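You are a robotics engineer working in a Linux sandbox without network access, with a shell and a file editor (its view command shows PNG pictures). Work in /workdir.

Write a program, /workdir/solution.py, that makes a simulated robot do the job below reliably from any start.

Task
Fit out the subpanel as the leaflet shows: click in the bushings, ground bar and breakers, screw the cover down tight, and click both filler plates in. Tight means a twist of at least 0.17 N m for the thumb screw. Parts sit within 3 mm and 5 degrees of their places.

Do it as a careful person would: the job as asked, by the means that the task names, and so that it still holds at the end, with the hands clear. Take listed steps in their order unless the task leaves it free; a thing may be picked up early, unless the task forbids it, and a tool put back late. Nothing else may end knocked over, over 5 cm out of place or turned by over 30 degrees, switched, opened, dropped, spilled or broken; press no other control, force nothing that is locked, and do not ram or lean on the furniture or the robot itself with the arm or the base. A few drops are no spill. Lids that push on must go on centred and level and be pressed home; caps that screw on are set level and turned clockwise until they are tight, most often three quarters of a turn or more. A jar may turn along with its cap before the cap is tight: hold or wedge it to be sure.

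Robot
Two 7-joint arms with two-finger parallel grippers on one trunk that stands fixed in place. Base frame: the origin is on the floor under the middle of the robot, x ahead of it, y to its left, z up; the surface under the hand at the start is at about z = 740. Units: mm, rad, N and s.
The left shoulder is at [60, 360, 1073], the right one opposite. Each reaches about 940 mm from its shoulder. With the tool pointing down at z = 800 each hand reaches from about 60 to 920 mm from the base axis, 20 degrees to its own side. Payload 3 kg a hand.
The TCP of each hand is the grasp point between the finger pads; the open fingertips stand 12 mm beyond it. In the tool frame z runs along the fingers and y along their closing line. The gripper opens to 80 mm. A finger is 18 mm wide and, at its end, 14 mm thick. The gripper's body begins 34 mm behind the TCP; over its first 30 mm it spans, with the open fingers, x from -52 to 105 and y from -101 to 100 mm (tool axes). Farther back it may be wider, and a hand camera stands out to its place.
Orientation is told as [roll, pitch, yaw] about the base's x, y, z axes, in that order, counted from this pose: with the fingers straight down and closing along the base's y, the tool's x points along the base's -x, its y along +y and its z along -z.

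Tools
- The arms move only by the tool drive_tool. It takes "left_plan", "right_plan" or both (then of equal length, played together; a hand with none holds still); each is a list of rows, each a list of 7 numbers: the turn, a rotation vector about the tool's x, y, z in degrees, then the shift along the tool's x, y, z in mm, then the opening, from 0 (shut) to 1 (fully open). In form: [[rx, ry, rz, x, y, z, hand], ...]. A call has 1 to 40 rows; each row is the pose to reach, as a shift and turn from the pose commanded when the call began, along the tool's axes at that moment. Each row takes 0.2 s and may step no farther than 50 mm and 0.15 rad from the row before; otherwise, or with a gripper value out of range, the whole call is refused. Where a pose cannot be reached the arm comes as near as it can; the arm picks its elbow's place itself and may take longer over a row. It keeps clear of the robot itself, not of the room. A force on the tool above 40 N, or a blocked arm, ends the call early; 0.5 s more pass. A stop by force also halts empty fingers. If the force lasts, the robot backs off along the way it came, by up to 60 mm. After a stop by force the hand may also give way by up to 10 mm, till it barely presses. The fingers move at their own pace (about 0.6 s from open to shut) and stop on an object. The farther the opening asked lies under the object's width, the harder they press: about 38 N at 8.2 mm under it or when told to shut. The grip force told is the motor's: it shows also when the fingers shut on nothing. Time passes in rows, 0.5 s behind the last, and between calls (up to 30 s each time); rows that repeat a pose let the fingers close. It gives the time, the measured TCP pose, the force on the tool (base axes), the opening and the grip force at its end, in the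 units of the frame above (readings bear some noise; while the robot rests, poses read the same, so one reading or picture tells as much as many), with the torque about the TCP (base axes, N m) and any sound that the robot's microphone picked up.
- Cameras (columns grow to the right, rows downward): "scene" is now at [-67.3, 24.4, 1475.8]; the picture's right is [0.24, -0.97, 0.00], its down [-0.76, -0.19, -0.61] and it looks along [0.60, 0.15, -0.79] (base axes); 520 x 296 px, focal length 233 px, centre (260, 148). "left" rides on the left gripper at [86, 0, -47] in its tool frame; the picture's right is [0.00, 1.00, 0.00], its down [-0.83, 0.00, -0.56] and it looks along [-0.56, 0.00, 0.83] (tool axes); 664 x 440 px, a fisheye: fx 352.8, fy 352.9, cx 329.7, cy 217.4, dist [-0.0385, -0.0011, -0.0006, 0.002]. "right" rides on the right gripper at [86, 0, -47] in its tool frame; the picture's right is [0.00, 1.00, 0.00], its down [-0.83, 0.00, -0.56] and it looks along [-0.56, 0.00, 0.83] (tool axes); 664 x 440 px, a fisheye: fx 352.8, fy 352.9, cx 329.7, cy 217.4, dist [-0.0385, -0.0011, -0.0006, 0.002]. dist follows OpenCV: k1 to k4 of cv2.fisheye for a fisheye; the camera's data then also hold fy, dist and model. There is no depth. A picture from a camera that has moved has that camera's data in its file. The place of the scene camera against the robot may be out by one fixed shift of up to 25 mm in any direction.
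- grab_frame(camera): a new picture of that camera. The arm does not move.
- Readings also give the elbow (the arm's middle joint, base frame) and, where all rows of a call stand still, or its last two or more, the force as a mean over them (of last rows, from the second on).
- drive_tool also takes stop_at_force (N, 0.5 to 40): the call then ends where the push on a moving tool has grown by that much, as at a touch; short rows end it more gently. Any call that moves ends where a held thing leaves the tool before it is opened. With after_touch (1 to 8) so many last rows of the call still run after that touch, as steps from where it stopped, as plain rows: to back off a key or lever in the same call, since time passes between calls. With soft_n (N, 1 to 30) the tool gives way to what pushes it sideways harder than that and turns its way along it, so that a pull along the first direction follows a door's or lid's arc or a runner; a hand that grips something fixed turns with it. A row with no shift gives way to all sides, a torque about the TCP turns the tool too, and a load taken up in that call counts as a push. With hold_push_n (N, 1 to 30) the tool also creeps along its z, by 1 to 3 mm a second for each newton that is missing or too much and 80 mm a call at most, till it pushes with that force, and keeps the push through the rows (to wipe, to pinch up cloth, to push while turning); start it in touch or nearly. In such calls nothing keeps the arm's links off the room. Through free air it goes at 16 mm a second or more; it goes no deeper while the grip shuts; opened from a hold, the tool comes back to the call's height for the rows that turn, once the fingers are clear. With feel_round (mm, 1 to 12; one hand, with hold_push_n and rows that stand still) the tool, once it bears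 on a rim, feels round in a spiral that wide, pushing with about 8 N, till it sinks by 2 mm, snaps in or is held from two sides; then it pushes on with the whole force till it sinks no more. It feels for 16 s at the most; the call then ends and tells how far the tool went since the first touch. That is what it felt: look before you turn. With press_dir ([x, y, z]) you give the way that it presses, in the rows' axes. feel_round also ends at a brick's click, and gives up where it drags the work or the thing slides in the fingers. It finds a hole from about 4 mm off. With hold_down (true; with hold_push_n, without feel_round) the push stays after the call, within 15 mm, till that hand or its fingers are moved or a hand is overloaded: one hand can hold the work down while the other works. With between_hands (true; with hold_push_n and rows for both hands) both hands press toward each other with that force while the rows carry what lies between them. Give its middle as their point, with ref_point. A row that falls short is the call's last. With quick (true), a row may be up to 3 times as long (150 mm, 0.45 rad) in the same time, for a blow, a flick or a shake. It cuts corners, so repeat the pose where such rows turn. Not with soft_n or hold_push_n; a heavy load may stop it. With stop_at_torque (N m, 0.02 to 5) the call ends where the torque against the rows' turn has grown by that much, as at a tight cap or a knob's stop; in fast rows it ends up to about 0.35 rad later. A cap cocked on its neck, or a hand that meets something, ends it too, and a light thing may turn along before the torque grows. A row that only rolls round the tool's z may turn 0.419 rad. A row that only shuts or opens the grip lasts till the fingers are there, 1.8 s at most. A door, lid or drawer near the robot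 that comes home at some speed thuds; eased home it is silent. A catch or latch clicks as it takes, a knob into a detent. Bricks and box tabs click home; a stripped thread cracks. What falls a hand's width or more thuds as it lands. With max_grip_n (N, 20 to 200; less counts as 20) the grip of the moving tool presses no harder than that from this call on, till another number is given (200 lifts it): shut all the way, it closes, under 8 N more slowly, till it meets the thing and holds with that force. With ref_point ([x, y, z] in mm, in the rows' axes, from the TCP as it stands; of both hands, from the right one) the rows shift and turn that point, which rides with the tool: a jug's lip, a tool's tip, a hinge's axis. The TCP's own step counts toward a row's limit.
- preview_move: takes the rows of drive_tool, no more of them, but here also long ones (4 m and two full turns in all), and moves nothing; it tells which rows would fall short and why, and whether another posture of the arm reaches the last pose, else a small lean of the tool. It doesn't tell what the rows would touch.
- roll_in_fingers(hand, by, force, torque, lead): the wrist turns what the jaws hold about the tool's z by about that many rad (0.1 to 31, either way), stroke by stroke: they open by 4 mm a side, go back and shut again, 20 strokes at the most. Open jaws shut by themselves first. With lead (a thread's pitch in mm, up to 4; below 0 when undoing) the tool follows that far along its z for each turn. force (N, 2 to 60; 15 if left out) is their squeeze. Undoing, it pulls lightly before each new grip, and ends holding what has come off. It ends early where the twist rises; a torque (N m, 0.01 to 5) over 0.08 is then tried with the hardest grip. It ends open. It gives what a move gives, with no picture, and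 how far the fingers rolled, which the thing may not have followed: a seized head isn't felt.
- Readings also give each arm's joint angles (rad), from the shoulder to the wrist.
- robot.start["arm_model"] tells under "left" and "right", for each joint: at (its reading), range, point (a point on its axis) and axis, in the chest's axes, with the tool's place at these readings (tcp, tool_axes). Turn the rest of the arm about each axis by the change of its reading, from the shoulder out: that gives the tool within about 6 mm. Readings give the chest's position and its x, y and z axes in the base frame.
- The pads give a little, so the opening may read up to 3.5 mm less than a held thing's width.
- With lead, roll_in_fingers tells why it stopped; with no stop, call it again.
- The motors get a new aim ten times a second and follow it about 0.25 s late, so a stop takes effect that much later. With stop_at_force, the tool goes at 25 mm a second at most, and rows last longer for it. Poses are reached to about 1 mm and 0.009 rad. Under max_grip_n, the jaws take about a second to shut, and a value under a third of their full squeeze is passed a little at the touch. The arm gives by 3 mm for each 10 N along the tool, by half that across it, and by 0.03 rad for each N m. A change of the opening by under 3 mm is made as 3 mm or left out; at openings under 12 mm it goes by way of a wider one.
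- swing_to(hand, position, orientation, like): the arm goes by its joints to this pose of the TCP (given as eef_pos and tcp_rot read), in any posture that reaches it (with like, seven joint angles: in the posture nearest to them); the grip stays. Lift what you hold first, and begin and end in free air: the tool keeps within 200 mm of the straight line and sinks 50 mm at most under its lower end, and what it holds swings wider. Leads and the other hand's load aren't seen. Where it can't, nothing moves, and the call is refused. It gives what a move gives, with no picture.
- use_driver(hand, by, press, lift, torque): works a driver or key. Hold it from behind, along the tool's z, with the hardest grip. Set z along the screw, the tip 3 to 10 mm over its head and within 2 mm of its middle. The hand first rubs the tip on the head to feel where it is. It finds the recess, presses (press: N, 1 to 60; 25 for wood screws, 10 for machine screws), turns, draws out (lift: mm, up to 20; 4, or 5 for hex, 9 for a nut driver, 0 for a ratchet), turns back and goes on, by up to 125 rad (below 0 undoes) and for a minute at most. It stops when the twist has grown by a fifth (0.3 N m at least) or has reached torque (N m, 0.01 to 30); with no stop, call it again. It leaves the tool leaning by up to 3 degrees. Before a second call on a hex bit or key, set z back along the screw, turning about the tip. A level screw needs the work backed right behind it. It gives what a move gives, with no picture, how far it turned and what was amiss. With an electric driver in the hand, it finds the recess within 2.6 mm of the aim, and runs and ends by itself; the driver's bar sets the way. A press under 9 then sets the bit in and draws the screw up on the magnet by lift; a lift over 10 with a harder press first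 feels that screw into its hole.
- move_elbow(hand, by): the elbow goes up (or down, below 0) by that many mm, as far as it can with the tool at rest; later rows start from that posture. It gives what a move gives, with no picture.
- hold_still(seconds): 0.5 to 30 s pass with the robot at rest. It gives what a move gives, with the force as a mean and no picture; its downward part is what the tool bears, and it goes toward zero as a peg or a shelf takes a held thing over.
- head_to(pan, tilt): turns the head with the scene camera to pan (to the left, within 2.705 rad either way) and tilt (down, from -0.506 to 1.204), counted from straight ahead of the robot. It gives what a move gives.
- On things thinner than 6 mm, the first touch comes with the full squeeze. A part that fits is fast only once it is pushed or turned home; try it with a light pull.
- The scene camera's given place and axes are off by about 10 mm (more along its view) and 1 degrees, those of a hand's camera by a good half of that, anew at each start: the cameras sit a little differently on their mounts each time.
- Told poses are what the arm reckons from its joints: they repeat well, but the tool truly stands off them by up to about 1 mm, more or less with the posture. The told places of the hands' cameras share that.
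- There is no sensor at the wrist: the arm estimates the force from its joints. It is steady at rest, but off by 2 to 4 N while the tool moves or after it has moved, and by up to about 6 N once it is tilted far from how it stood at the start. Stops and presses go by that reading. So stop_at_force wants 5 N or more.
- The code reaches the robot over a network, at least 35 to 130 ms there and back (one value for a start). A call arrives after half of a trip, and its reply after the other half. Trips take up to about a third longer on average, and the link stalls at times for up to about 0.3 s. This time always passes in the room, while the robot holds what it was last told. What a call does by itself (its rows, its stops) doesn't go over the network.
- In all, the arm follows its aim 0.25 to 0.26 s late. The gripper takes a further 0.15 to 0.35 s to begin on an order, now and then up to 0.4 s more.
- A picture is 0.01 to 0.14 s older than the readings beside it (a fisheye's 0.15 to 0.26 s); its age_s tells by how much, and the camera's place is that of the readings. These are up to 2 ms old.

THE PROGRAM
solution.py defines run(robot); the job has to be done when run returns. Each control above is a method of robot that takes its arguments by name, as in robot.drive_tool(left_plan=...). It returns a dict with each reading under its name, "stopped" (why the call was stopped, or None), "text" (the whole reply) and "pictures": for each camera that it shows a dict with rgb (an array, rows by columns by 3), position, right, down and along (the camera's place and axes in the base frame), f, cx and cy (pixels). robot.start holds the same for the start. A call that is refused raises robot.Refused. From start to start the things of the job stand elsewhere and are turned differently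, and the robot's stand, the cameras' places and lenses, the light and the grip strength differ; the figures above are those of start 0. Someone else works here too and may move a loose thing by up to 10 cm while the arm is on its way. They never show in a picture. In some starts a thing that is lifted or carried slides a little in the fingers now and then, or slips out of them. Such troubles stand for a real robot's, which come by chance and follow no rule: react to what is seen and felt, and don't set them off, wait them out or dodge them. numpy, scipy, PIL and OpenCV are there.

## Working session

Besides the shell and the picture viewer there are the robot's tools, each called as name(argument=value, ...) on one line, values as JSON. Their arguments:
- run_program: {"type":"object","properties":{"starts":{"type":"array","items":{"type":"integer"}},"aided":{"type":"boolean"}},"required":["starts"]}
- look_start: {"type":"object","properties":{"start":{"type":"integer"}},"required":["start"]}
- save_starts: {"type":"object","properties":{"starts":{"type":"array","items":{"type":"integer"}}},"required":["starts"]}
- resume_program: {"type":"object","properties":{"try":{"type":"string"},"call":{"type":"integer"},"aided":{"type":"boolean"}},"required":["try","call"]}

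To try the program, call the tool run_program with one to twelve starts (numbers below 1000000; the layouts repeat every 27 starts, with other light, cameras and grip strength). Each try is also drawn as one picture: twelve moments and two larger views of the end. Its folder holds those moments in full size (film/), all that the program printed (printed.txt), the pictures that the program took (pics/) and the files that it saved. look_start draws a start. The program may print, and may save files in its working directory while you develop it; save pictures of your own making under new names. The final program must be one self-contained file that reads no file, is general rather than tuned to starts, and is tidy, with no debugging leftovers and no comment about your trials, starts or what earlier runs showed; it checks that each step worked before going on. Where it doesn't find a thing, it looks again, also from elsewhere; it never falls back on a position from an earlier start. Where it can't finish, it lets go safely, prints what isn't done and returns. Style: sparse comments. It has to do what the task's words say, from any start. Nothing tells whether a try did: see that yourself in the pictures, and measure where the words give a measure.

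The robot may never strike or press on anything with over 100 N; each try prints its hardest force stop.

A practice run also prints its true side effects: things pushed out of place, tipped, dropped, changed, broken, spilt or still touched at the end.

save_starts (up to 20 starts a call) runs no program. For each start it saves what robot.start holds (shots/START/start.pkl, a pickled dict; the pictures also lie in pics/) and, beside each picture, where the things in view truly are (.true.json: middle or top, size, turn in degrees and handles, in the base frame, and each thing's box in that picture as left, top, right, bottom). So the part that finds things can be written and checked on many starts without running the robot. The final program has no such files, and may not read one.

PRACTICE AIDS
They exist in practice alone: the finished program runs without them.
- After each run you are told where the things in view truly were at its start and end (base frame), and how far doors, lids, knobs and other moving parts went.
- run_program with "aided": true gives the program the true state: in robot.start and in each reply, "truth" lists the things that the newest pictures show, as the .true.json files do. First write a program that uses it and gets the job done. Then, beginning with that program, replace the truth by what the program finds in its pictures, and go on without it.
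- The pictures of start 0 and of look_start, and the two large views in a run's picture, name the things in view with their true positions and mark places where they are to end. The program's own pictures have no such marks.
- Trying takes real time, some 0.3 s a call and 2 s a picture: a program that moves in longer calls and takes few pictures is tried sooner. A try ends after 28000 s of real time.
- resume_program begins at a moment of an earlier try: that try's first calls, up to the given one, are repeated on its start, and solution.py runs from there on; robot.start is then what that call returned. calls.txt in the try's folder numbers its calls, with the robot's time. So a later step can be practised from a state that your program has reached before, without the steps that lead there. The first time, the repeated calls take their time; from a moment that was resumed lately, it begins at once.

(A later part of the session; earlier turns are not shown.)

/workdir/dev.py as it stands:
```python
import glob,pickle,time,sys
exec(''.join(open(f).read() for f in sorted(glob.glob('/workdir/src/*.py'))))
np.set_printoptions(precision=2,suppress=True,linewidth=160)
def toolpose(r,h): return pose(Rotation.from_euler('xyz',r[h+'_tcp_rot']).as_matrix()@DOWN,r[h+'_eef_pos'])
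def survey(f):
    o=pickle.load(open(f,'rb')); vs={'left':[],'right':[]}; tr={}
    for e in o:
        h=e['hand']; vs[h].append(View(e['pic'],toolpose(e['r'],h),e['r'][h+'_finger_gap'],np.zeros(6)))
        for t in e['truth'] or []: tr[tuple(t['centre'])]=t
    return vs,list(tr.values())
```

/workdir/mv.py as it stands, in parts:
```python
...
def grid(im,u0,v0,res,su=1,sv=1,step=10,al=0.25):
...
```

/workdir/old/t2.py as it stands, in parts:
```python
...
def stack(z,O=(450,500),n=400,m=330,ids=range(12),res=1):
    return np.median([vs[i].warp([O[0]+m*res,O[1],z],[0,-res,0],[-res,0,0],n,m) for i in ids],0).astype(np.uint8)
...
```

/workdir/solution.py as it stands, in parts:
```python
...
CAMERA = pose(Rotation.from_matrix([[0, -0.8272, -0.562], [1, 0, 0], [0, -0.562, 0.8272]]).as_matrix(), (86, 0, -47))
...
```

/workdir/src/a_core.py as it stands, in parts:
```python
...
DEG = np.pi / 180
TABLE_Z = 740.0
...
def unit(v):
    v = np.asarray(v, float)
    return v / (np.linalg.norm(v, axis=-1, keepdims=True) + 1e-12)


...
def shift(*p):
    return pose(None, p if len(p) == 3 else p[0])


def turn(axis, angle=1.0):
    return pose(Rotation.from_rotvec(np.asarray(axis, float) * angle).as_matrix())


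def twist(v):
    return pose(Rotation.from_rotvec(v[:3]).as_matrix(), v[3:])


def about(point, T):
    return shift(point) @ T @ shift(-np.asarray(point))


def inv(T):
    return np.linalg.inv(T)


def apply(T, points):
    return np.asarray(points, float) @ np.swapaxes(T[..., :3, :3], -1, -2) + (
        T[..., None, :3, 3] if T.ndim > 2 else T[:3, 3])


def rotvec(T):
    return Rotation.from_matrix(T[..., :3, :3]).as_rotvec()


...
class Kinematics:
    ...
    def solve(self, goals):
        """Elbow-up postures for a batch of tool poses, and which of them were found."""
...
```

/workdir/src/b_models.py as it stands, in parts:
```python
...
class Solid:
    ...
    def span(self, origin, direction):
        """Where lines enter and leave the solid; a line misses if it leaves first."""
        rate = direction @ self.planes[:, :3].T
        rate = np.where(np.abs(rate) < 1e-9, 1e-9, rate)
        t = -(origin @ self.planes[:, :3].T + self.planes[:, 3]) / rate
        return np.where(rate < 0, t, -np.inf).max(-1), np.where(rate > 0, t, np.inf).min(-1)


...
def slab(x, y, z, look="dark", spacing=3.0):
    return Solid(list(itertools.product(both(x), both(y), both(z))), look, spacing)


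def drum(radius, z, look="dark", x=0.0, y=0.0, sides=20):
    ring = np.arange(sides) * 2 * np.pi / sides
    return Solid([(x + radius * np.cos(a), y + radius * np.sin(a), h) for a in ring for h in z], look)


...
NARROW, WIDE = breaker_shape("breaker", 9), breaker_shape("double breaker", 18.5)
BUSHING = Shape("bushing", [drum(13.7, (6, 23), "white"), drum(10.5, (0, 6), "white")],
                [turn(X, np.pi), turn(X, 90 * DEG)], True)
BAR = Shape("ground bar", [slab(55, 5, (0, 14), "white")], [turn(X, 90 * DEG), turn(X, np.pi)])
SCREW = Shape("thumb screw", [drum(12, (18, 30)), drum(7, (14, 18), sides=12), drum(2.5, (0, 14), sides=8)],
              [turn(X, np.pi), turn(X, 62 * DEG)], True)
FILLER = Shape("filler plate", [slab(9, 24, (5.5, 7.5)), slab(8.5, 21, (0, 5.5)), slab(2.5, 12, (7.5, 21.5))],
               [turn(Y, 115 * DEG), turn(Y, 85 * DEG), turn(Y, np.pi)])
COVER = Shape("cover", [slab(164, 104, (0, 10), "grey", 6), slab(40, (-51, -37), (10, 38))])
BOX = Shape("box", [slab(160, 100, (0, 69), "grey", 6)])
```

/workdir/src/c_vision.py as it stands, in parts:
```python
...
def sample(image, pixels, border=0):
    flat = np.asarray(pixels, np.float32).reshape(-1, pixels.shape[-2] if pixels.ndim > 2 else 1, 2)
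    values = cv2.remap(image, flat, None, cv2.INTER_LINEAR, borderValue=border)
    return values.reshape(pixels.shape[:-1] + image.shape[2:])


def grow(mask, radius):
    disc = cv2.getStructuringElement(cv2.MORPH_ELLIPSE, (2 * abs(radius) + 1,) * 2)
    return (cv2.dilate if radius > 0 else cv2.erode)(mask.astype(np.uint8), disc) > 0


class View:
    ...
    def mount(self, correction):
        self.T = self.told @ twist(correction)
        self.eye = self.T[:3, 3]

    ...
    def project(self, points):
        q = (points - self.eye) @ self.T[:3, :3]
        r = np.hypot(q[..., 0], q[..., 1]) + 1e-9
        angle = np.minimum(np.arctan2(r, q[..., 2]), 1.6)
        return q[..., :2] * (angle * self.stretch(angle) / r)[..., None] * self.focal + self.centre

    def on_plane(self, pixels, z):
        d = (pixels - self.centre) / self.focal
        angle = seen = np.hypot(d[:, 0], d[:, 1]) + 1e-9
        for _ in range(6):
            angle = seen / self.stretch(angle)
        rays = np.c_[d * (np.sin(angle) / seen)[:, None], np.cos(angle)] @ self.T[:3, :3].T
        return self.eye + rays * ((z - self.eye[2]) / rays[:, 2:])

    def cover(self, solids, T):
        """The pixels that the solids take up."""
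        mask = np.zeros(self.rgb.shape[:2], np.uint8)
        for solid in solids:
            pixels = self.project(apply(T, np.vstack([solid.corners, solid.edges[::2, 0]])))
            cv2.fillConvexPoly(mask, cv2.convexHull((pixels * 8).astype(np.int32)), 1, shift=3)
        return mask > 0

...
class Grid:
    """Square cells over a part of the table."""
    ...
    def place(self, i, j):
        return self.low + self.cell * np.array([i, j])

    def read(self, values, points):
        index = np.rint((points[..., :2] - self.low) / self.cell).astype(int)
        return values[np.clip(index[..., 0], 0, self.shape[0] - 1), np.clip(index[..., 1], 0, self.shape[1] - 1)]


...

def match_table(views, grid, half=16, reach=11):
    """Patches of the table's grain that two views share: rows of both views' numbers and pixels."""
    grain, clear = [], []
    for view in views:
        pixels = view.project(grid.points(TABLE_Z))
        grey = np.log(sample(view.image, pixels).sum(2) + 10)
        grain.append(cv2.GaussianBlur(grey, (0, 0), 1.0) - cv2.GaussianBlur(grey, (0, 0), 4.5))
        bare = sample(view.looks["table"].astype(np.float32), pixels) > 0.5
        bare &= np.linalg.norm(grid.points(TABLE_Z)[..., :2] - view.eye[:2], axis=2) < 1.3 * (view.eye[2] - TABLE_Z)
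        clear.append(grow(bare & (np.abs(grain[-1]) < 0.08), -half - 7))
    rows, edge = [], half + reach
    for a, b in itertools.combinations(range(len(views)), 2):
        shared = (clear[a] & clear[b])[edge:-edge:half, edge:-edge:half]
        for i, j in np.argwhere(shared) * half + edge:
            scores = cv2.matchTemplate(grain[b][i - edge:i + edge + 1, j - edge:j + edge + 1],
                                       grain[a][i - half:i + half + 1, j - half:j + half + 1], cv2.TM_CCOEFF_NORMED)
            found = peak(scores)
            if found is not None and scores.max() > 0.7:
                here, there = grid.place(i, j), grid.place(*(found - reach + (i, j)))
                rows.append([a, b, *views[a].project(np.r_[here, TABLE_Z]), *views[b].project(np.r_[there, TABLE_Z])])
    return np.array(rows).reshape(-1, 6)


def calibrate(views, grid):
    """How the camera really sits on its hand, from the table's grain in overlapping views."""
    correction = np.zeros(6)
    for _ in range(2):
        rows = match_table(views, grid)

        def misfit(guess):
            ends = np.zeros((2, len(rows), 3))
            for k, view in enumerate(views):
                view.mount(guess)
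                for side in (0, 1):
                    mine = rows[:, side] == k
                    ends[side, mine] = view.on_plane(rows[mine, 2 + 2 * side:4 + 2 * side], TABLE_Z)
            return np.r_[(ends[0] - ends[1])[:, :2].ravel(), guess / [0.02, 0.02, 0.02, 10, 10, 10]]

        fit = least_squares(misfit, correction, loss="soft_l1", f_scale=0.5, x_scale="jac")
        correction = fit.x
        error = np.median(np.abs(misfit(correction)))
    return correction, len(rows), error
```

View /workdir/v/a.png

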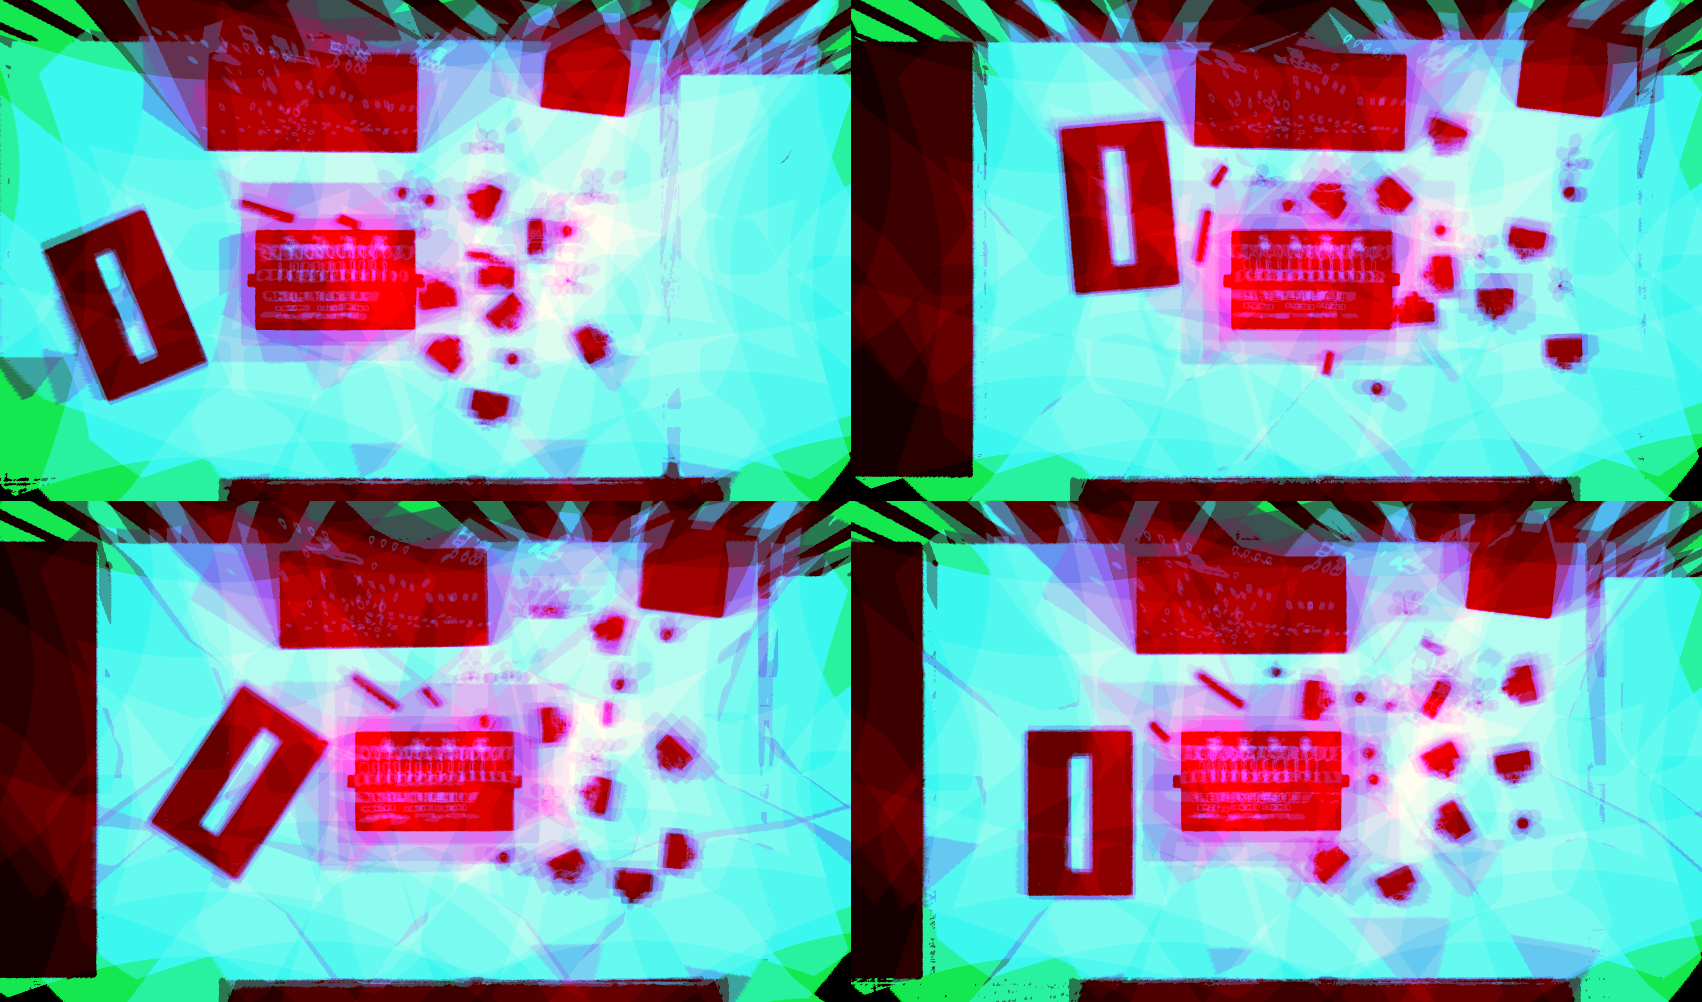

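```bash
cd /workdir; cat >> src/c_vision.py <<'E'


# ---------------------------------------------------------------- fitting shapes to pictures

def outline(shape, T, eye):
    """Points on a shape's outline as seen from the eye, with their outward directions."""
    eye = apply(inv(T), eye)
    points, outward = [], []
    for solid in shape.solids:
        if solid.look != shape.look:
            continue
        p, tangent, n, m = solid.edges.transpose(1, 0, 2)
        rim = ((p - eye) * n).sum(1) * ((p - eye) * m).sum(1) < 0
        p, out = p[rim], unit(np.cross(tangent[rim], p[rim] - eye))
        out *= np.sign((out * (n + m)[rim]).sum(1))[:, None]
        bare = np.ones(len(p), bool)
        for other in shape.solids:
            if other is not solid:
                enter, leave = other.span(eye, p + 0.7 * out - eye)
                bare &= enter > leave
        points.append(p[bare])
        outward.append(out[bare])
    return apply(T, np.vstack(points)), np.vstack(outward) @ T[:3, :3].T


def find_edges(shape, T, view, reach):
    """For each outline point in view: the point, its outward direction, how far out the picture has
    the edge against the table (nan if it has none), and the size of a pixel there."""
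    points, outward = outline(shape, T, view.eye)
    seen = sample(view.valid.view(np.uint8), view.project(points)) > 0 if len(points) else np.zeros(0, bool)
    points, outward = points[seen], outward[seen]
    if not len(points):
        return np.zeros((0, 8))
    pixel = np.linalg.norm(points - view.eye, axis=1) / view.focal[0]
    count = int(reach / (0.5 * pixel.mean())) + 8
    offsets = 0.5 * pixel[:, None] * np.arange(-count, count + 1)
    pixels = view.project(points[:, None] + offsets[..., None] * outward[:, None])
    colours = sample(view.image, pixels)
    table = sample(view.looks["table"].view(np.uint8), pixels)
    inside = sample(view.looks["grey"].view(np.uint8), pixels)
    warmth = ndimage.gaussian_filter1d(colours[..., 0] - colours[..., 2], 1.0, axis=1)
    rise = np.gradient(warmth, axis=1)
    crest = np.zeros(rise.shape, bool)
    crest[:, 5:-5] = ((rise[:, 5:-5] >= rise[:, 4:-6]) & (rise[:, 5:-5] > rise[:, 6:-4])
                      & (table[:, 10:] > 0) & (inside[:, :-10] > 0))
    merit = rise * crest / (1 + (offsets / (reach + pixel[:, None])) ** 2)
    k, rows = np.clip(merit.argmax(1), 1, 2 * count - 1), np.arange(len(points))
    a, b, c = rise[rows, k - 1], rise[rows, k], rise[rows, k + 1]
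    found = offsets[rows, k] + 0.25 * pixel * (a - c) / np.minimum(a - 2 * b + c, -1e-6)
    return np.c_[points, outward, np.where(crest[rows, k] & (b > 1.0), found, np.nan), pixel]


PLANAR, FREE = np.eye(6)[:, 2:5], np.eye(6)


def fit(shape, T, views, freedom=PLANAR, reaches=(6, 3, 1.5), edges=find_edges):
    """Moves a shape till its outline lies on the pictures' edges. Returns the pose and the share that does."""
    share = 0.0
    for reach in reaches:
        rows = np.vstack([edges(shape, T, view, reach) for view in views])
        good = rows[np.isfinite(rows[:, 6])]
        if len(good) < 8:
            return T, 0.0
        middle, gap, pixel = apply(T, shape.middle), good[:, 6], good[:, 7]
        A = np.c_[np.cross(good[:, :3] - middle, good[:, 3:6]), good[:, 3:6]] @ freedom
        steady = freedom.T @ np.diag([shape.radius ** 2] * 3 + [1] * 3) @ freedom * (8 if shape.round else 1)
        A, steady = np.c_[A, pixel], np.pad(steady * 0.3, (0, 1)) + np.diag([0] * len(steady) + [30])
        step = np.zeros(A.shape[1])
        for scale in (1, 0.7, 0.5, 0.35, 0.35):
            weight = 1 / (1 + ((gap - A @ step) / (scale * max(reach * 0.6, 1.2))) ** 2) ** 2 / (0.3 + pixel) ** 2
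            step = np.linalg.solve(A.T @ (A * weight[:, None]) + steady, A.T @ (weight * gap))
        T = about(middle, twist(freedom @ step[:-1])) @ T
        share = np.sum(np.abs(gap - A @ step) < 0.5 + 0.7 * pixel) / len(rows)
    return T, share
E
cat >> dev.py <<'E'
import os
def loaded(f):
    vs,tr=survey(f); cf=f+'.cal'
    if os.path.exists(cf): cs=pickle.load(open(cf,'rb'))
    else: cs={h:calibrate(vs[h],Grid((200,-750),(1000,850),1.5))[0] for h in vs}; pickle.dump(cs,open(cf,'wb'))
    for h in vs:
        for v in vs[h]: v.mount(cs[h])
    return vs,tr
def shape_of(n): return {'cable bushing':BUSHING,'ground bar':BAR,'thumb screw':SCREW,'panel cover':COVER,'fifty amp breaker':WIDE,'thirty amp breaker':WIDE}.get(n,NARROW)
def near(vs,p,n=8,ang=1.0):
    return sorted([v for v in vs if np.hypot(*(v.eye-p)[:2])<ang*(v.eye[2]-740) and sample(v.valid.view(np.uint8),v.project(np.array([p])))[0]],key=lambda v:np.linalg.norm(v.eye-p))[:n]
E
cat > /tmp/c.py <<'E'
exec(open('/workdir/dev.py').read())
for s,by in ((27,280),(31,30),(33,115),(38,130)):
    vs,tr=loaded(f'runs/015_start{s}/survey.pkl')
    for h in vs:
        T,sh=fit(BOX,shift(590,by,740)@turn(Z,-90*DEG),vs[h],reaches=(25,12,6,3,1.5)); T2,sh2=fit(BOX,T,vs[h],FREE,(3,1.5,1.5))
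        print(s,h,'box',T[:3,3],np.degrees(rotvec(T))[2].round(2),round(sh,2),'free',T2[:3,3],np.degrees(rotvec(T2@inv(T))),round(sh2,2))
        E=[]
        for t in tr:
            S=shape_of(t['name'])
            if S in(BUSHING,SCREW) and t['tilt']==0:
                p=np.array(t['centre']); V=near(vs[h],p)
                if len(V)<3: continue
                T,sh=fit(S,shift(p[0]+2,p[1]-2,740)@S.rests[0],V); T2,_=fit(S,T,V,FREE[:,3:]); E.append([*(apply(T,S.middle)-p)[:2],T2[2,3]-T[2,3],sh])
        if E: print('    ',len(E),np.mean(E,0),np.std(E,0))
E
python /tmp/c.py
```

```text
27 left box [589.76 279.5  740.  ] -90.06 0.83 free [589.73 279.48 740.1 ] [-0.06  0.06  0.  ] 0.83
     3 [ 0.23 -0.82  0.06  0.83] [0.24 0.37 0.18 0.1 ]
27 right box [590.68 281.24 740.  ] -89.93 0.71 free [590.73 281.21 740.2 ] [ 0.07  0.04 -0.03] 0.71
     5 [1.11 0.48 0.12 0.84] [0.34 0.32 0.13 0.11]
31 left box [589.22  29.91 740.  ] -89.98 0.83 free [589.16  29.89 739.82] [0.07 0.12 0.  ] 0.83
     2 [-0.85 -0.14  0.04  0.76] [0.55 0.43 0.01 0.11]
31 right box [592.17  29.56 740.  ] -90.11 0.78 free [592.3   29.46 739.84] [-0.14 -0.24  0.01] 0.78
     4 [ 1.6  -0.61 -0.15  0.97] [0.24 0.34 0.2  0.05]
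33 left box [590.17  79.95 740.  ] -89.96 0.89 free [590.2   79.9  739.74] [0.01 0.03 0.  ] 0.89
     2 [ 0.42 -0.12 -0.05  0.67] [0.54 0.59 0.21 0.17]
33 right box [589.09  83.29 740.  ] -89.88 0.73 free [588.78  83.4  740.98] [0.31 0.31 0.11] 0.78
     7 [ 1.11 -0.    0.4   0.34] [0.74 1.7  0.43 0.24]
38 left box [589.52 130.24 740.  ] -89.94 0.86 free [589.51 130.23 739.95] [-0.04  0.03 -0.  ] 0.86
38 right box [591.11 130.35 740.  ] -90.08 0.87 free [591.07 130.36 739.75] [-0.19  0.02  0.04] 0.86
     4 [0.79 0.24 0.01 0.94] [0.23 0.25 0.18 0.04]
```

```bash
cd /workdir; cat >> src/c_vision.py <<'E'


def agreement(shape, T, views, taken):
    """How much of the pictures a shape explains that nothing else does (mm² a view), which share
    of its pixels that is, and which share shows bare table."""
    sums = np.zeros(3)
    for view in views:
        eye = apply(inv(T), view.eye)
        main = [s for s in shape.solids if s.look == shape.look]
        masks = {shape.look: view.cover(main, T)}
        for solid in shape.solids:
            if solid.look != shape.look:
                top = solid.corners.mean(0)
                top[2] = solid.corners[:, 2].max() + 0.1
                spans = [s.span(eye, top - eye) for s in main]
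                mask = view.cover([solid], T)
                if solid.look != "hole" and any(enter < min(leave, 1) for enter, leave in spans):
                    mask &= ~masks[shape.look]
                masks[shape.look] &= ~mask
                masks[solid.look] = mask
        area = (np.linalg.norm(eye - shape.middle) / view.focal[0]) ** 2
        for look, mask in masks.items():
            if look != "hole":
                at = np.flatnonzero(mask & view.valid)
                new = view.looks[look].flat[at] & ~taken[view].flat[at]
                stress = 3 if look != shape.look else 1
                sums += area * stress * np.array([len(at), new.sum(), view.looks["table"].flat[at].sum()])
    whole, new, bare = sums
    return (new - 2 * bare) / len(views), new / (whole + 1e-6), bare / (whole + 1e-6)


def views_of(views, point, most=7):
    """The nearest views that look down on a point."""
    def shows(view):
        way = view.eye - point
        return np.hypot(*way[:2]) < 1.5 * way[2] and sample(view.valid.view(np.uint8), view.project(point[None]))[0]
    return sorted(filter(shows, views), key=lambda view: np.linalg.norm(view.eye - point))[:most]


def votes(views, points, masks):
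    """For points in space: the weight of the views that show them, and the share with each mask set."""
    sums = 0
    for view in views:
        way = view.eye - points
        steep = np.hypot(way[..., 0], way[..., 1]) < 1.5 * way[..., 2]
        layers = np.dstack([view.valid, *masks(view)]).astype(np.float32)
        weight = steep * 300 / np.linalg.norm(way, axis=-1)
        sums = sums + sample(layers, view.project(points)) * weight[..., None]
    return sums[..., 0], *np.moveaxis(sums[..., 1:] / (sums[..., :1] + 1e-3), -1, 0)


LEVELS = (4, 13, 25, 45)


def candidates(shape, evidence, grid):
    """Resting poses in which the shape fills what the views leave uncarved: (score, rest, pose)."""
    n = int(shape.radius / grid.cell) + 4
    evidence = np.pad(evidence, ((n, n), (n, n), (0, 0)))
    cells = np.stack([Grid((-n * grid.cell,) * 2, (n * grid.cell,) * 2, grid.cell).points(z) for z in LEVELS], axis=2)
    found = []
    for number, rest in enumerate(shape.rests):
        points = apply(inv(rest), cells)
        depth = shape.depth(points)
        inside = (depth < 0).astype(np.float32)
        for solid in shape.solids:
            if solid.look != shape.look:
                inside[solid.depth(points) < 0.5] = 0
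        ring = ((depth > 0.7 * grid.cell) & (depth < 2.2 * grid.cell)).astype(np.float32)
        yaws = np.arange(0, 360, 360 if shape.round and abs(rest[2, 2]) > 0.9 else 10 if grid.cell < 4 else 5)

        def turned(layers, yaw):
            return cv2.warpAffine(layers, cv2.getRotationMatrix2D((n, n), float(yaw), 1), (2 * n + 1,) * 2)

        scores = np.array([cv2.matchTemplate(evidence, turned(inside - 0.25 * ring, a), cv2.TM_CCORR) for a in yaws])
        tops = (scores == ndimage.maximum_filter(scores, (5, 7, 7), mode="wrap")) & (scores > 0.45 * inside.sum())
        for k, i, j in np.argwhere(tops):
            if (evidence[i:i + 2 * n + 1, j:j + 2 * n + 1] * turned(inside, yaws[k])).sum() > 0.3 * inside.sum():
                T = shift(*grid.place(i, j), TABLE_Z) @ turn(Z, yaws[k] * DEG) @ rest
                found.append((scores[k, i, j], shape, T))
    return found


class Thing:
    def __init__(self, shape, T, colour=None, share=1.0):
        self.shape, self.T, self.colour, self.share = shape, T, colour, share

    @property
    def middle(self):
        return apply(self.T, self.shape.middle)

    @property
    def name(self):
        return f"{self.colour} {self.shape.name}" if self.colour else self.shape.name

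    def depth(self, points):
        return self.shape.depth(apply(inv(self.T), points))

    def overlaps(self, other, by=3.0):
        if np.linalg.norm(self.middle - other.middle) > self.shape.radius + other.shape.radius:
            return False
        for a, b in ((self, other), (other, self)):
            points = np.vstack([(s.edges[:, 0] + s.corners.mean(0)) / 2 for s in a.shape.solids]
                               + [s.edges[:, 0] for s in a.shape.solids])
            if b.depth(apply(a.T, points)).min() < -by:
                return True
        return False


def toggle_colour(thing, views):
    """The name of a breaker's toggle colour, or None if too little of it shows."""
    toggle = [s for s in thing.shape.solids if s.look == "toggle"]
    pixels = np.vstack([view.image[grow(view.cover(toggle, thing.T), 1) & grow(view.looks["toggle"], -1)]
                        for view in views])
    if len(pixels) < 8:
        return None
    r, g, b = np.median(pixels / pixels.sum(1, keepdims=True), axis=0)
    if b > max(r, g):
        return "blue"
    if g > 1.15 * r:
        return "green"
    if thing.shape is WIDE:
        return "orange"
    return "red" if g - b < 0.35 * (r - b) else "yellow"


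def detect(views, grid, shapes, known):
    """The things of these shapes that rest on the grid's part of the table, besides the known ones."""
    taken = {view: np.zeros(view.valid.shape, bool) for view in views}

    def take(thing):
        for view in views:
            if (thing.middle - view.eye) @ view.T[:3, 2] > 0:
                taken[view] |= grow(view.cover(thing.shape.solids, thing.T), 2)

    for thing in known:
        take(thing)
    options, things = [], []
    for look in sorted({shape.look for shape in shapes}):
        layers = []
        for z in LEVELS:
            _, bare, alike = votes(views, grid.points(TABLE_Z + z),
                                   lambda view: (view.looks["table"], view.looks[look] & ~taken[view]))
            layers.append(np.minimum(1, 2.5 * alike) - 3 * np.clip(2.5 * bare - 0.1, 0, 1))
        evidence = np.dstack(layers).astype(np.float32)
        options += [c for shape in shapes if shape.look == look for c in candidates(shape, evidence, grid)]
    options = [(score, Thing(shape, T)) for score, shape, T in sorted(options, key=lambda c: -c[0])]
    while options:
        top, first = options[0]
        rivals = [c for c in options if c[0] > 0.45 * top
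                  and np.linalg.norm((c[1].middle - first.middle)[:2]) < 0.6 * first.shape.radius][:14]
        options = [c for c in options if c not in rivals]
        seen_in = views_of(views, first.middle)
        best = (0, None)
        for _, thing in rivals if len(seen_in) > 1 else ():
            if agreement(thing.shape, thing.T, seen_in[:3], taken)[1] < 0.25:
                continue
            thing.T, thing.share = fit(thing.shape, thing.T, seen_in, reaches=(3 * grid.cell, 1.5 * grid.cell, 1.5))
            gain, new, bare = agreement(thing.shape, thing.T, seen_in, taken)
            if DEBUG: print('   ', thing.name, thing.T[2, :3], thing.middle, round(thing.share, 2), round(gain), round(new, 2), round(bare, 2))
            if thing.share > 0.25 and new > 0.35 and bare < 0.2 and gain * (1 + thing.share) > best[0]:
                if not any(thing.overlaps(other) for other in known + things):
                    best = (gain * (1 + thing.share), thing)
        thing = best[1]
        if thing:
            if thing.shape in (NARROW, WIDE):
                thing.colour = toggle_colour(thing, seen_in)
            things.append(thing)
            take(thing)
            options = [c for c in options if not c[1].overlaps(thing, 5)]
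    return things
DEBUG=0
E
python - <<'E'
s=open('/workdir/src/b_models.py').read()
s=s.replace('''drum(10.5, (0, 6), "white")],''','''drum(10.5, (0, 6), "white"), drum(7, (0, 23), "hole")],''')
s=s.replace('''slab(40, (-51, -37), (10, 38))])''','''slab(114.5, 22, (0, 10), "hole", 9),
                        slab(40, (-51, -37), (10, 38))])''')
open('/workdir/src/b_models.py','w').write(s)
s=open('/workdir/src/c_vision.py').read()
s=s.replace('''    for _ in range(2):
        rows = match_table(views, grid)
''','''    for reach in (24, 8, 5):
        rows = match_table(views, grid, reach)
''').replace('def match_table(views, grid, half=16, reach=11)','def match_table(views, grid, reach, half=16)').replace('loss="soft_l1", f_scale=0.5','loss="cauchy", f_scale=reach / 10')
open('/workdir/src/c_vision.py','w').write(s)
E
cat >> dev.py <<'E'
PARTS=[WIDE,NARROW,BAR,BUSHING,SCREW,FILLER]
def restno(t): return int(np.argmax([r[2,:3]@t.T[2,:3] for r in t.shape.rests]))
def draw(v,things,sc=1):
    im=cv2.resize((255*(v.rgb/255.)**0.7).astype(np.uint8),None,fx=sc,fy=sc,interpolation=cv2.INTER_CUBIC)
    for t in things:
        if (t.middle-v.eye)@v.T[:3,2]<0: continue
        for p in v.project(outline(t.shape,t.T,v.eye)[0]): cv2.circle(im,tuple(((p+.5)*sc).astype(int)),0 if sc<2 else 1,(0,255,0),-1)
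        for s in t.shape.solids:
            if s.look!=t.shape.look and s.look!='hole':
                for p in v.project(apply(t.T,s.corners)): cv2.circle(im,tuple(((p+.5)*sc).astype(int)),0 if sc<2 else 1,(255,0,255),-1)
    return np.ascontiguousarray(im[::-1,::-1,::-1])
E
rm runs/015*/survey.pkl.cal; cat > /tmp/c.py <<'E'
exec(open('/workdir/dev.py').read())
for s in (27,31,33,38):
    vs,tr=loaded(f'runs/015_start{s}/survey.pkl'); A=vs['left']+vs['right']
    t0=time.time(); big=detect(A,Grid((250,-400),(950,900),5),[BOX,COVER],[]); print(s,time.time()-t0,[(t.name,t.middle,np.degrees(rotvec(t.T)[2]).round(1),round(t.share,2)) for t in big])
    t0=time.time(); ps=detect(A,Grid((230,-640),(990,620),2),PARTS,big); print(time.time()-t0,len(ps))
    for t in ps:
        m=min(tr,key=lambda u:np.linalg.norm(u['centre']-t.middle)); d=t.middle-m['centre']
        print('  ',t.name,restno(t),t.middle.round(),round(t.share,2),(m['name'][:12],d) if np.linalg.norm(d)<15 else '') if (np.linalg.norm(d)>2.5 or shape_of(m['name']) is not t.shape) else None
    for m in tr:
        if min(np.linalg.norm(m['centre']-t.middle) for t in ps+big)>10: print('   MISSED',m['name'],m['centre'])
    pickle.dump([(t.name,t.T) for t in ps+big],open(f'/tmp/det{s}.pkl','wb'))
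E
python /tmp/c.py
```

```text
27 2.2478187084198 [('box', array([589.79, 279.53, 774.5 ]), np.float64(-90.0), np.float64(0.84)), ('box', array([945.92, 374.84, 774.5 ]), np.float64(-90.6), np.float64(0.37)), ('cover', array([539.99, 693.78, 759.  ]), np.float64(22.3), np.float64(0.99))]
91.08928680419922 17
   red breaker 0 [ 677. -110.  773.] 0.36 ('fifty amp br', array([0.55, 8.97, 0.  ]))
   filler plate 0 [708. 252. 751.] 0.46 
   filler plate 0 [639.  -6. 751.] 0.61 
   bushing 0 [857. 126. 752.] 0.31 
   filler plate 0 [ 931. -250.  751.] 0.31 
   MISSED thumb screw [589.0, -185.0, 755.0]
   MISSED thumb screw [758.0, -232.0, 755.0]
   MISSED thumb screw [852.0, -21.0, 755.0]
31 2.5037975311279297 [('box', array([790.66, 807.45, 774.5 ]), np.float64(179.9), np.float64(0.28)), ('box', array([589.31,  29.71, 774.5 ]), np.float64(90.0), np.float64(0.6)), ('box', array([951.19,   1.13, 774.5 ]), np.float64(88.4), np.float64(0.29)), ('cover', array([734.31, 412.04, 759.  ]), np.float64(-175.0), np.float64(0.9))]
84.80986309051514 15
   filler plate 0 [425.  -4. 751.] 0.75 
   filler plate 0 [796. 214. 751.] 0.83 
   bushing 2 [ 690. -228.  754.] 0.64 ('cable bushin', array([ 2.39, -1.47,  2.7 ]))
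   MISSED thumb screw [789.0, 126.0, 755.0]
   MISSED thumb screw [638.0, -306.0, 755.0]
33 2.3883681297302246 [('box', array([590.09,  79.86, 774.5 ]), np.float64(90.0), np.float64(0.77)), ('box', array([955.56, 231.48, 774.5 ]), np.float64(-89.1), np.float64(0.43)), ('cover', array([587.54, 468.94, 759.  ]), np.float64(-34.0), np.float64(0.98))]
78.68493700027466 13
   green double breaker 2 [ 638. -388.  758.] 0.74 ('thirty amp b', array([ 0.64,  2.67, -0.5 ]))
   orange double breaker 2 [ 414. -186.  758.] 0.76 ('fifty amp br', array([-0.53,  2.4 , -0.5 ]))
   red breaker 2 [ 564. -235.  749.] 0.68 ('twenty amp b', array([0.86, 3.53, 0.  ]))
   yellow breaker 2 [ 702. -158.  749.] 0.56 ('ground fault', array([0.4 , 3.15, 0.  ]))
   blue breaker 2 [ 884. -259.  749.] 0.44 ('fifteen amp ', array([1.29, 5.58, 0.  ]))
   ground bar 2 [915. -21. 747.] 0.25 
   bushing 0 [ 880. -379.  752.] 0.45 ('cable bushin', array([1.56, 4.73, 0.5 ]))
   bushing 0 [ 781. -284.  752.] 0.5 ('cable bushin', array([0.41, 3.35, 0.5 ]))
   ground bar 1 [ 934. -423.  745.] 0.28 
   MISSED twenty amp breaker [919.0, -146.0, 773.0]
   MISSED thumb screw [799.0, -70.0, 755.0]
   MISSED thumb screw [635.0, -237.0, 755.0]
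   MISSED thumb screw [797.0, 6.0, 755.0]
   MISSED cable bushing [712.0, -19.0, 751.0]
38 2.0301313400268555 [('box', array([589.67, 130.13, 774.5 ]), np.float64(-89.9), np.float64(0.81)), ('box', array([943.18, 119.64, 774.5 ]), np.float64(90.3), np.float64(0.34)), ('cover', array([526.3 , 491.12, 759.  ]), np.float64(-179.9), np.float64(0.99))]
72.02665066719055 17
   filler plate 0 [ 927. -427.  751.] 0.4 
   filler plate 0 [689. 335. 751.] 0.82 
   bushing 1 [854. 368. 752.] 0.26 
   filler plate 2 [ 937. -354.  749.] 0.26 
   MISSED thumb screw [925.0, -160.0, 755.0]
   MISSED thumb screw [807.0, 100.0, 755.0]
```

```bash
cd /workdir; cat > /tmp/c.py <<'E'
exec(open('/workdir/dev.py').read())
vs,tr=loaded(f'runs/015_start33/survey.pkl'); V=vs['right']
for g in (Grid((200,-750),(1000,850),1.5),Grid((200,-540),(1000,850),1.5),Grid((200,-400),(1000,850),1.5)):
    for v in V: v.mount(np.zeros(6))
    c,n,e=calibrate(V,g); print(np.degrees(c[:3]),c[3:],n,round(e,2), fit(BOX,shift(590,80,740)@turn(Z,-90*DEG),V)[0][:3,3])
for v in V: v.mount(c)
# colour statistics of dark sides and shaded table
im=np.full((500,1000,3),255,np.uint8)
for s in (27,33):
    if s==27: vs,tr=loaded(f'runs/015_start{s}/survey.pkl'); V=vs['right']
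    th=[Thing(shape_of(t['name']),shift(*t['centre'][:2],740)@turn(Z,t['yaw']*DEG+np.pi/2*(shape_of(t['name'])!=SCREW))@shape_of(t['name']).rests[0]) for t in tr if t['tilt']==0 and shape_of(t['name']) in(WIDE,NARROW,SCREW)]
    print([(t['name'],t['size'],t['yaw']) for t in tr if t['tilt']==0 and 'break' in t['name']])
    for t in th:
        t.T=max((fit(t.shape,about(t.middle,turn(Z,a))@t.T,views_of(V,t.middle)) for a in(0,np.pi/2)),key=lambda r:r[1])[0]
    for v in V:
        tot=v.image.sum(2); w=(v.image[...,0]-v.image[...,2])/(tot+10); us=np.median(w[v.looks['table']])
        m=np.zeros(tot.shape,bool)
        for t in th:
            if (t.middle-v.eye)@v.T[:3,2]>0 and v in views_of(V,t.middle): m|=v.cover(t.shape.solids[:2],t.T)
        for mask,col in((grow(m,14)&~grow(m,3)&v.valid,(0,140,255)),(grow(m,-2)&v.valid,(0,0,0))):
            x=np.clip(tot[mask]*1.0,0,499).astype(int)+(500 if s==33 else 0); y=np.clip(150-(w[mask]-us)*1500,0,499).astype(int); im[y,x]=col
for k in range(0,1000,100): im[:,k]=(200,200,0)
for k in range(0,500,75): im[k]=(200,200,0)
cv2.imwrite('v/a.png',im)
E
python /tmp/c.py
```

```text
[ 0.17 -0.19 -0.54] [-8.84 -0.57  7.52] 899 0.45 [589.02  83.3  740.  ]
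[ 0.17 -0.19 -0.54] [-8.83 -0.56  7.5 ] 899 0.47 [589.02  83.3  740.  ]
[ 0.23 -0.21 -0.57] [-8.92 -0.3   7.62] 310 0.45 [588.98  83.32 740.  ]
[('fifty amp breaker', [37.0, 76.0, 66.0], -89.0)]
[('fifty amp breaker', [37.0, 76.0, 66.0], -89.0)]
```

View /workdir/v/a.png

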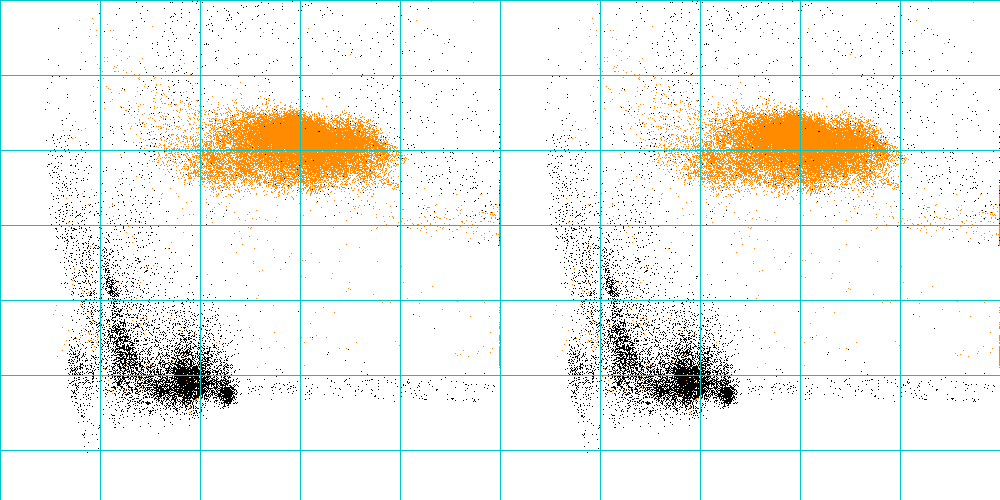

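```bash
cd /workdir; cat > /tmp/c.py <<'E'
exec(open('/workdir/dev.py').read())
for s in (33,31):
  vs,tr=loaded(f'runs/015_start{s}/survey.pkl'); V=vs['right']; o=pickle.load(open(f'runs/015_start{s}/survey.pkl','rb'))[9:]
  rows=match_table(V,Grid((200,-750),(1000,850),1.5),8)
  for a,b in itertools.combinations(range(9),2):
    m=rows[(rows[:,0]==a)&(rows[:,1]==b)]
    if len(m)>5 and s==33: d=V[a].on_plane(m[:,2:4],740)-V[b].on_plane(m[:,4:6],740); print(a,b,len(m),np.median(d,0)[:2],d.std(0)[:2])
  for v,e in zip(V,o): print(np.array(e['r']['right_joint angles']),(inv(v.tool)@v.told)[:3,3],e['pic']['f'],e['pic']['cx'],e['pic']['cy'])
E
python /tmp/c.py
```

```text
0 1 77 [-0.63  0.02] [0.78 0.31]
0 2 34 [ 0.26 -0.16] [0.64 0.18]
0 4 69 [-0.36 -0.08] [0.61 0.41]
0 5 48 [ 0.08 -0.01] [0.39 0.26]
0 7 11 [-0.29  0.15] [0.18 0.12]
1 2 74 [0.49 0.11] [0.59 0.27]
1 3 30 [0.76 1.59] [0.27 0.45]
1 4 61 [ 0.09 -0.12] [0.21 0.7 ]
1 5 54 [ 0.86 -0.23] [0.77 0.68]
1 6 6 [ 1.27 -1.17] [0.14 0.71]
1 8 33 [ 0.08 -2.09] [0.63 0.68]
2 3 48 [-0.39  1.45] [1.13 1.52]
2 4 38 [-0.17  0.06] [0.75 0.41]
2 5 16 [0.72 0.12] [0.48 0.3 ]
2 8 40 [-1.04 -1.92] [0.58 1.33]
3 4 16 [-0.65 -1.36] [0.24 0.3 ]
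3 8 30 [-0.52 -3.41] [0.34 1.12]
4 5 41 [0.34 0.19] [0.48 0.22]
4 6 12 [ 1.35 -1.72] [0.54 0.6 ]
4 7 18 [-0.17 -0.15] [0.14 0.22]
4 8 11 [ 0.16 -1.76] [0.69 0.44]
5 6 58 [0.26 0.12] [0.35 0.99]
5 7 40 [1.47 0.27] [0.58 0.41]
6 7 45 [1.32 0.07] [0.72 0.23]
[-0.37 -0.31 -0.04  2.57 -0.2   1.08 -0.64] [ 85.64   1.2  -47.84] 352.8 329.7 217.4
[-0.22  0.09  0.01  2.15 -0.33  0.87 -1.57] [ 84.53   0.14 -48.22] 352.8 329.7 217.4
[-0.34  0.36  0.15  1.74  0.06  0.63 -3.4 ] [ 86.02  -1.6  -47.49] 352.8 329.7 217.4
[ 0.07  0.33  0.01  1.87 -0.15  0.34 -2.94] [ 86.12  -1.43 -47.95] 352.8 329.7 217.4
[-0.15  0.14 -0.03  2.14  0.59  1.05  1.04] [ 86.94  -0.28 -47.1 ] 352.8 329.7 217.4
[ 0.1  -0.44  0.01  2.66  0.02  1.08  0.09] [ 85.66   1.5  -47.84] 352.8 329.7 217.4
[ 0.74 -0.05 -0.01  2.27  0.06  1.16  0.19] [ 85.26   1.22 -48.09] 352.8 329.7 217.4
[ 0.67  0.38 -0.01  1.73 -0.34  1.31 -0.78] [ 84.65   0.21 -48.23] 352.8 329.7 217.4
[ 0.38  0.34 -0.01  1.8  -0.19  0.52 -2.81] [ 86.17  -1.5  -47.83] 352.8 329.7 217.4
[-0.38 -0.32 -0.03  2.57 -0.2   1.08 -0.64] [ 84.7    0.26 -48.22] 352.8 329.7 217.4
[-0.22  0.09  0.01  2.16 -0.33  0.86 -1.57] [ 85.51  -1.48 -47.65] 352.8 329.7 217.4
[-0.33  0.36  0.14  1.75  0.07  0.63 -3.39] [ 86.7   -0.78 -47.25] 352.8 329.7 217.4
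[ 0.05  0.33  0.03  1.87 -0.15  0.35 -2.93] [ 86.65  -0.82 -46.9 ] 352.8 329.7 217.4
[-0.21  0.14  0.03  2.13  0.58  1.05  1.05] [ 86.49   1.   -47.64] 352.8 329.7 217.4
[ 0.1  -0.44  0.01  2.66  0.02  1.08  0.09] [ 84.85   0.5  -47.87] 352.8 329.7 217.4
[ 0.7  -0.05  0.04  2.28  0.06  1.16  0.18] [ 84.88  -0.27 -48.02] 352.8 329.7 217.4
[ 0.68  0.39 -0.02  1.73 -0.33  1.31 -0.78] [ 85.24  -0.96 -47.91] 352.8 329.7 217.4
[ 0.38  0.34 -0.01  1.8  -0.2   0.51 -2.79] [ 86.68  -0.3  -47.01] 352.8 329.7 217.4
```

```bash
cd /workdir; cat > /tmp/c.py <<'E'
exec(open('/workdir/dev.py').read())
for s in (27,31,33,38):
  vs,tr=loaded(f'runs/015_start{s}/survey.pkl')
  for h in vs:
    V=vs[h]; d=np.array([v.told[:3,3]-(v.tool@CAMERA)[:3,3] for v in V]); r=np.degrees([rotvec(v.told@inv(v.tool@CAMERA)) for v in V])
    print(s,h,'told-tool',d.mean(0),d.std(0),'rot',r.mean(0),r.std(0))
    rows=match_table(V,Grid((200,-750),(1000,850),1.5),8); f0,c0,k0=V[0].focal.copy(),V[0].centre.copy(),V[0].dist.copy()
    for use in ([],[6],[7],[6,7,8,9,10]):
        idx=[0,1,2,3,4,5]+use
        def mis(x):
            g=np.zeros(11); g[idx]=x; ends=np.zeros((2,len(rows),3))
            for k,v in enumerate(V):
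                v.mount(g[:6]); v.focal=f0*(1+g[6]/100); v.centre=c0+g[8:10]; v.dist=k0+[g[10]/100,0,0,0]
                for sd in(0,1):
                    m=rows[:,sd]==k; ends[sd,m]=v.on_plane(rows[m,2+2*sd:4+2*sd],740+g[7])
            return (ends[0]-ends[1])[:,:2].ravel()
        f=least_squares(mis,np.zeros(len(idx)),loss='soft_l1',f_scale=.5,x_scale='jac'); print('   ',use,np.degrees(f.x[:3]),f.x[3:],np.median(np.abs(f.fun)).round(3))
E
python /tmp/c.py
```

```text
27 left told-tool [-0.38 -0.03  0.07] [0.31 0.29 0.2 ] rot [-0.02  0.05 -0.1 ] [0.04 0.04 0.03]
    [] [-0.02 -0.44 -0.16] [-1.67  1.69 -3.9 ] 0.206
    [6] [-0.01 -0.44 -0.16] [-1.67  1.69 -3.88 -0.  ] 0.206
    [7] [-0.02 -0.44 -0.16] [-1.67  1.69 -3.89 -0.  ] 0.206
    [6, 7, 8, 9, 10] [-0.05 -0.42 -0.16] [-1.63  1.68 -4.31  0.12  0.02  0.12  0.15 -0.08] 0.203
27 right told-tool [1.07 0.07 0.59] [0.32 0.3  0.13] rot [ 0.01  0.05 -0.09] [0.02 0.02 0.03]
    [] [-0.21  0.07  0.21] [-1.05 -2.16 -3.48] 0.309
    [6] [-0.21  0.07  0.21] [-1.07 -2.16 -3.9   0.08] 0.309
    [7] [-0.21  0.07  0.21] [-1.03 -1.99 -4.1   0.59] 0.304
    [6, 7, 8, 9, 10] [-0.27  0.44  0.23] [-1.09 -2.69 -6.1   0.66  0.31  2.1  -0.22 -0.41] 0.295
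31 left told-tool [-0.46 -0.25 -0.08] [0.31 0.29 0.21] rot [-0.01 -0.02 -0.13] [0.03 0.03 0.05]
    [] [0.57 0.01 0.19] [ 0.05  1.56 14.36] 0.221
    [6] [0.57 0.   0.19] [ 0.06  1.55 14.14  0.05] 0.221
    [7] [0.57 0.01 0.19] [ 0.06  1.34 15.27 -0.89] 0.213
    [6, 7, 8, 9, 10] [0.52 0.1  0.2 ] [ 0.06  1.63 15.33 -0.08 -0.78  0.54  0.5   0.08] 0.207
31 right told-tool [1.01 0.61 0.58] [0.35 0.26 0.19] rot [-0.01 -0.03 -0.1 ] [0.02 0.04 0.03]
    [] [0.4  0.02 0.11] [1.77 2.22 4.74] 0.2
    [6] [0.4  0.02 0.11] [ 1.79  2.24  5.2  -0.09] 0.203
    [7] [0.39 0.02 0.1 ] [ 1.8   2.05  5.31 -0.56] 0.195
    [6, 7, 8, 9, 10] [0.37 0.12 0.11] [ 1.79  2.09  5.48 -0.03 -0.53  0.55  0.13 -0.02] 0.19
33 left told-tool [ 0.16 -0.49 -0.04] [0.29 0.25 0.17] rot [ 0.01  0.04 -0.06] [0.03 0.05 0.04]
    [] [-0.27  0.14 -0.35] [ 6.95  1.9  -3.18] 0.165
    [6] [-0.27  0.13 -0.35] [ 7.01  1.85 -3.64  0.09] 0.165
    [7] [-0.27  0.14 -0.35] [ 6.97  1.81 -2.89 -0.3 ] 0.165
    [6, 7, 8, 9, 10] [-0.29  0.11 -0.35] [ 7.04  1.8  -3.43  0.11 -0.29 -0.1   0.13 -0.01] 0.165
33 right told-tool [-0.1   1.45  0.71] [0.31 0.27 0.14] rot [-0.01  0.04 -0.04] [0.04 0.02 0.03]
    [] [ 0.18 -0.17 -0.55] [-9.   -0.53  7.36] 0.469
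    [6] [ 0.19 -0.2  -0.53] [-8.75 -0.4  10.68 -0.67] 0.495
    [7] [ 0.17 -0.17 -0.55] [-9.02 -0.7   7.9  -0.53] 0.468
    [6, 7, 8, 9, 10] [ 0.46  0.17 -0.53] [-8.77 -0.15 13.28 -1.44 -0.19  2.13 -1.09  0.5 ] 0.455
38 left told-tool [-0.49 -0.39 -0.01] [0.29 0.24 0.19] rot [-0.02  0.03  0.03] [0.03 0.05 0.04]
    [] [-0.17 -0.53  0.06] [-1.39  5.55 -6.  ] 0.221
    [6] [-0.16 -0.53  0.06] [-1.42  5.58 -5.77 -0.04] 0.225
    [7] [-0.16 -0.53  0.07] [-1.43  5.78 -6.74  0.76] 0.226
    [6, 7, 8, 9, 10] [-0.13 -0.52  0.06] [-1.51  5.88 -6.14 -0.16  0.82 -0.04 -0.05  0.06] 0.224
38 right told-tool [0.96 0.82 0.57] [0.3  0.23 0.17] rot [ 0.01  0.02 -0.  ] [0.02 0.04 0.03]
    [] [0.27 0.23 0.16] [-5.33  0.86  0.27] 0.177
    [6] [0.27 0.23 0.16] [-5.34  0.86 -0.06  0.06] 0.175
    [7] [0.27 0.23 0.16] [-5.33  0.78  0.57 -0.3 ] 0.174
    [6, 7, 8, 9, 10] [0.23 0.35 0.17] [-5.39  0.83  0.06  0.11 -0.27  0.62  0.22 -0.03] 0.165
```

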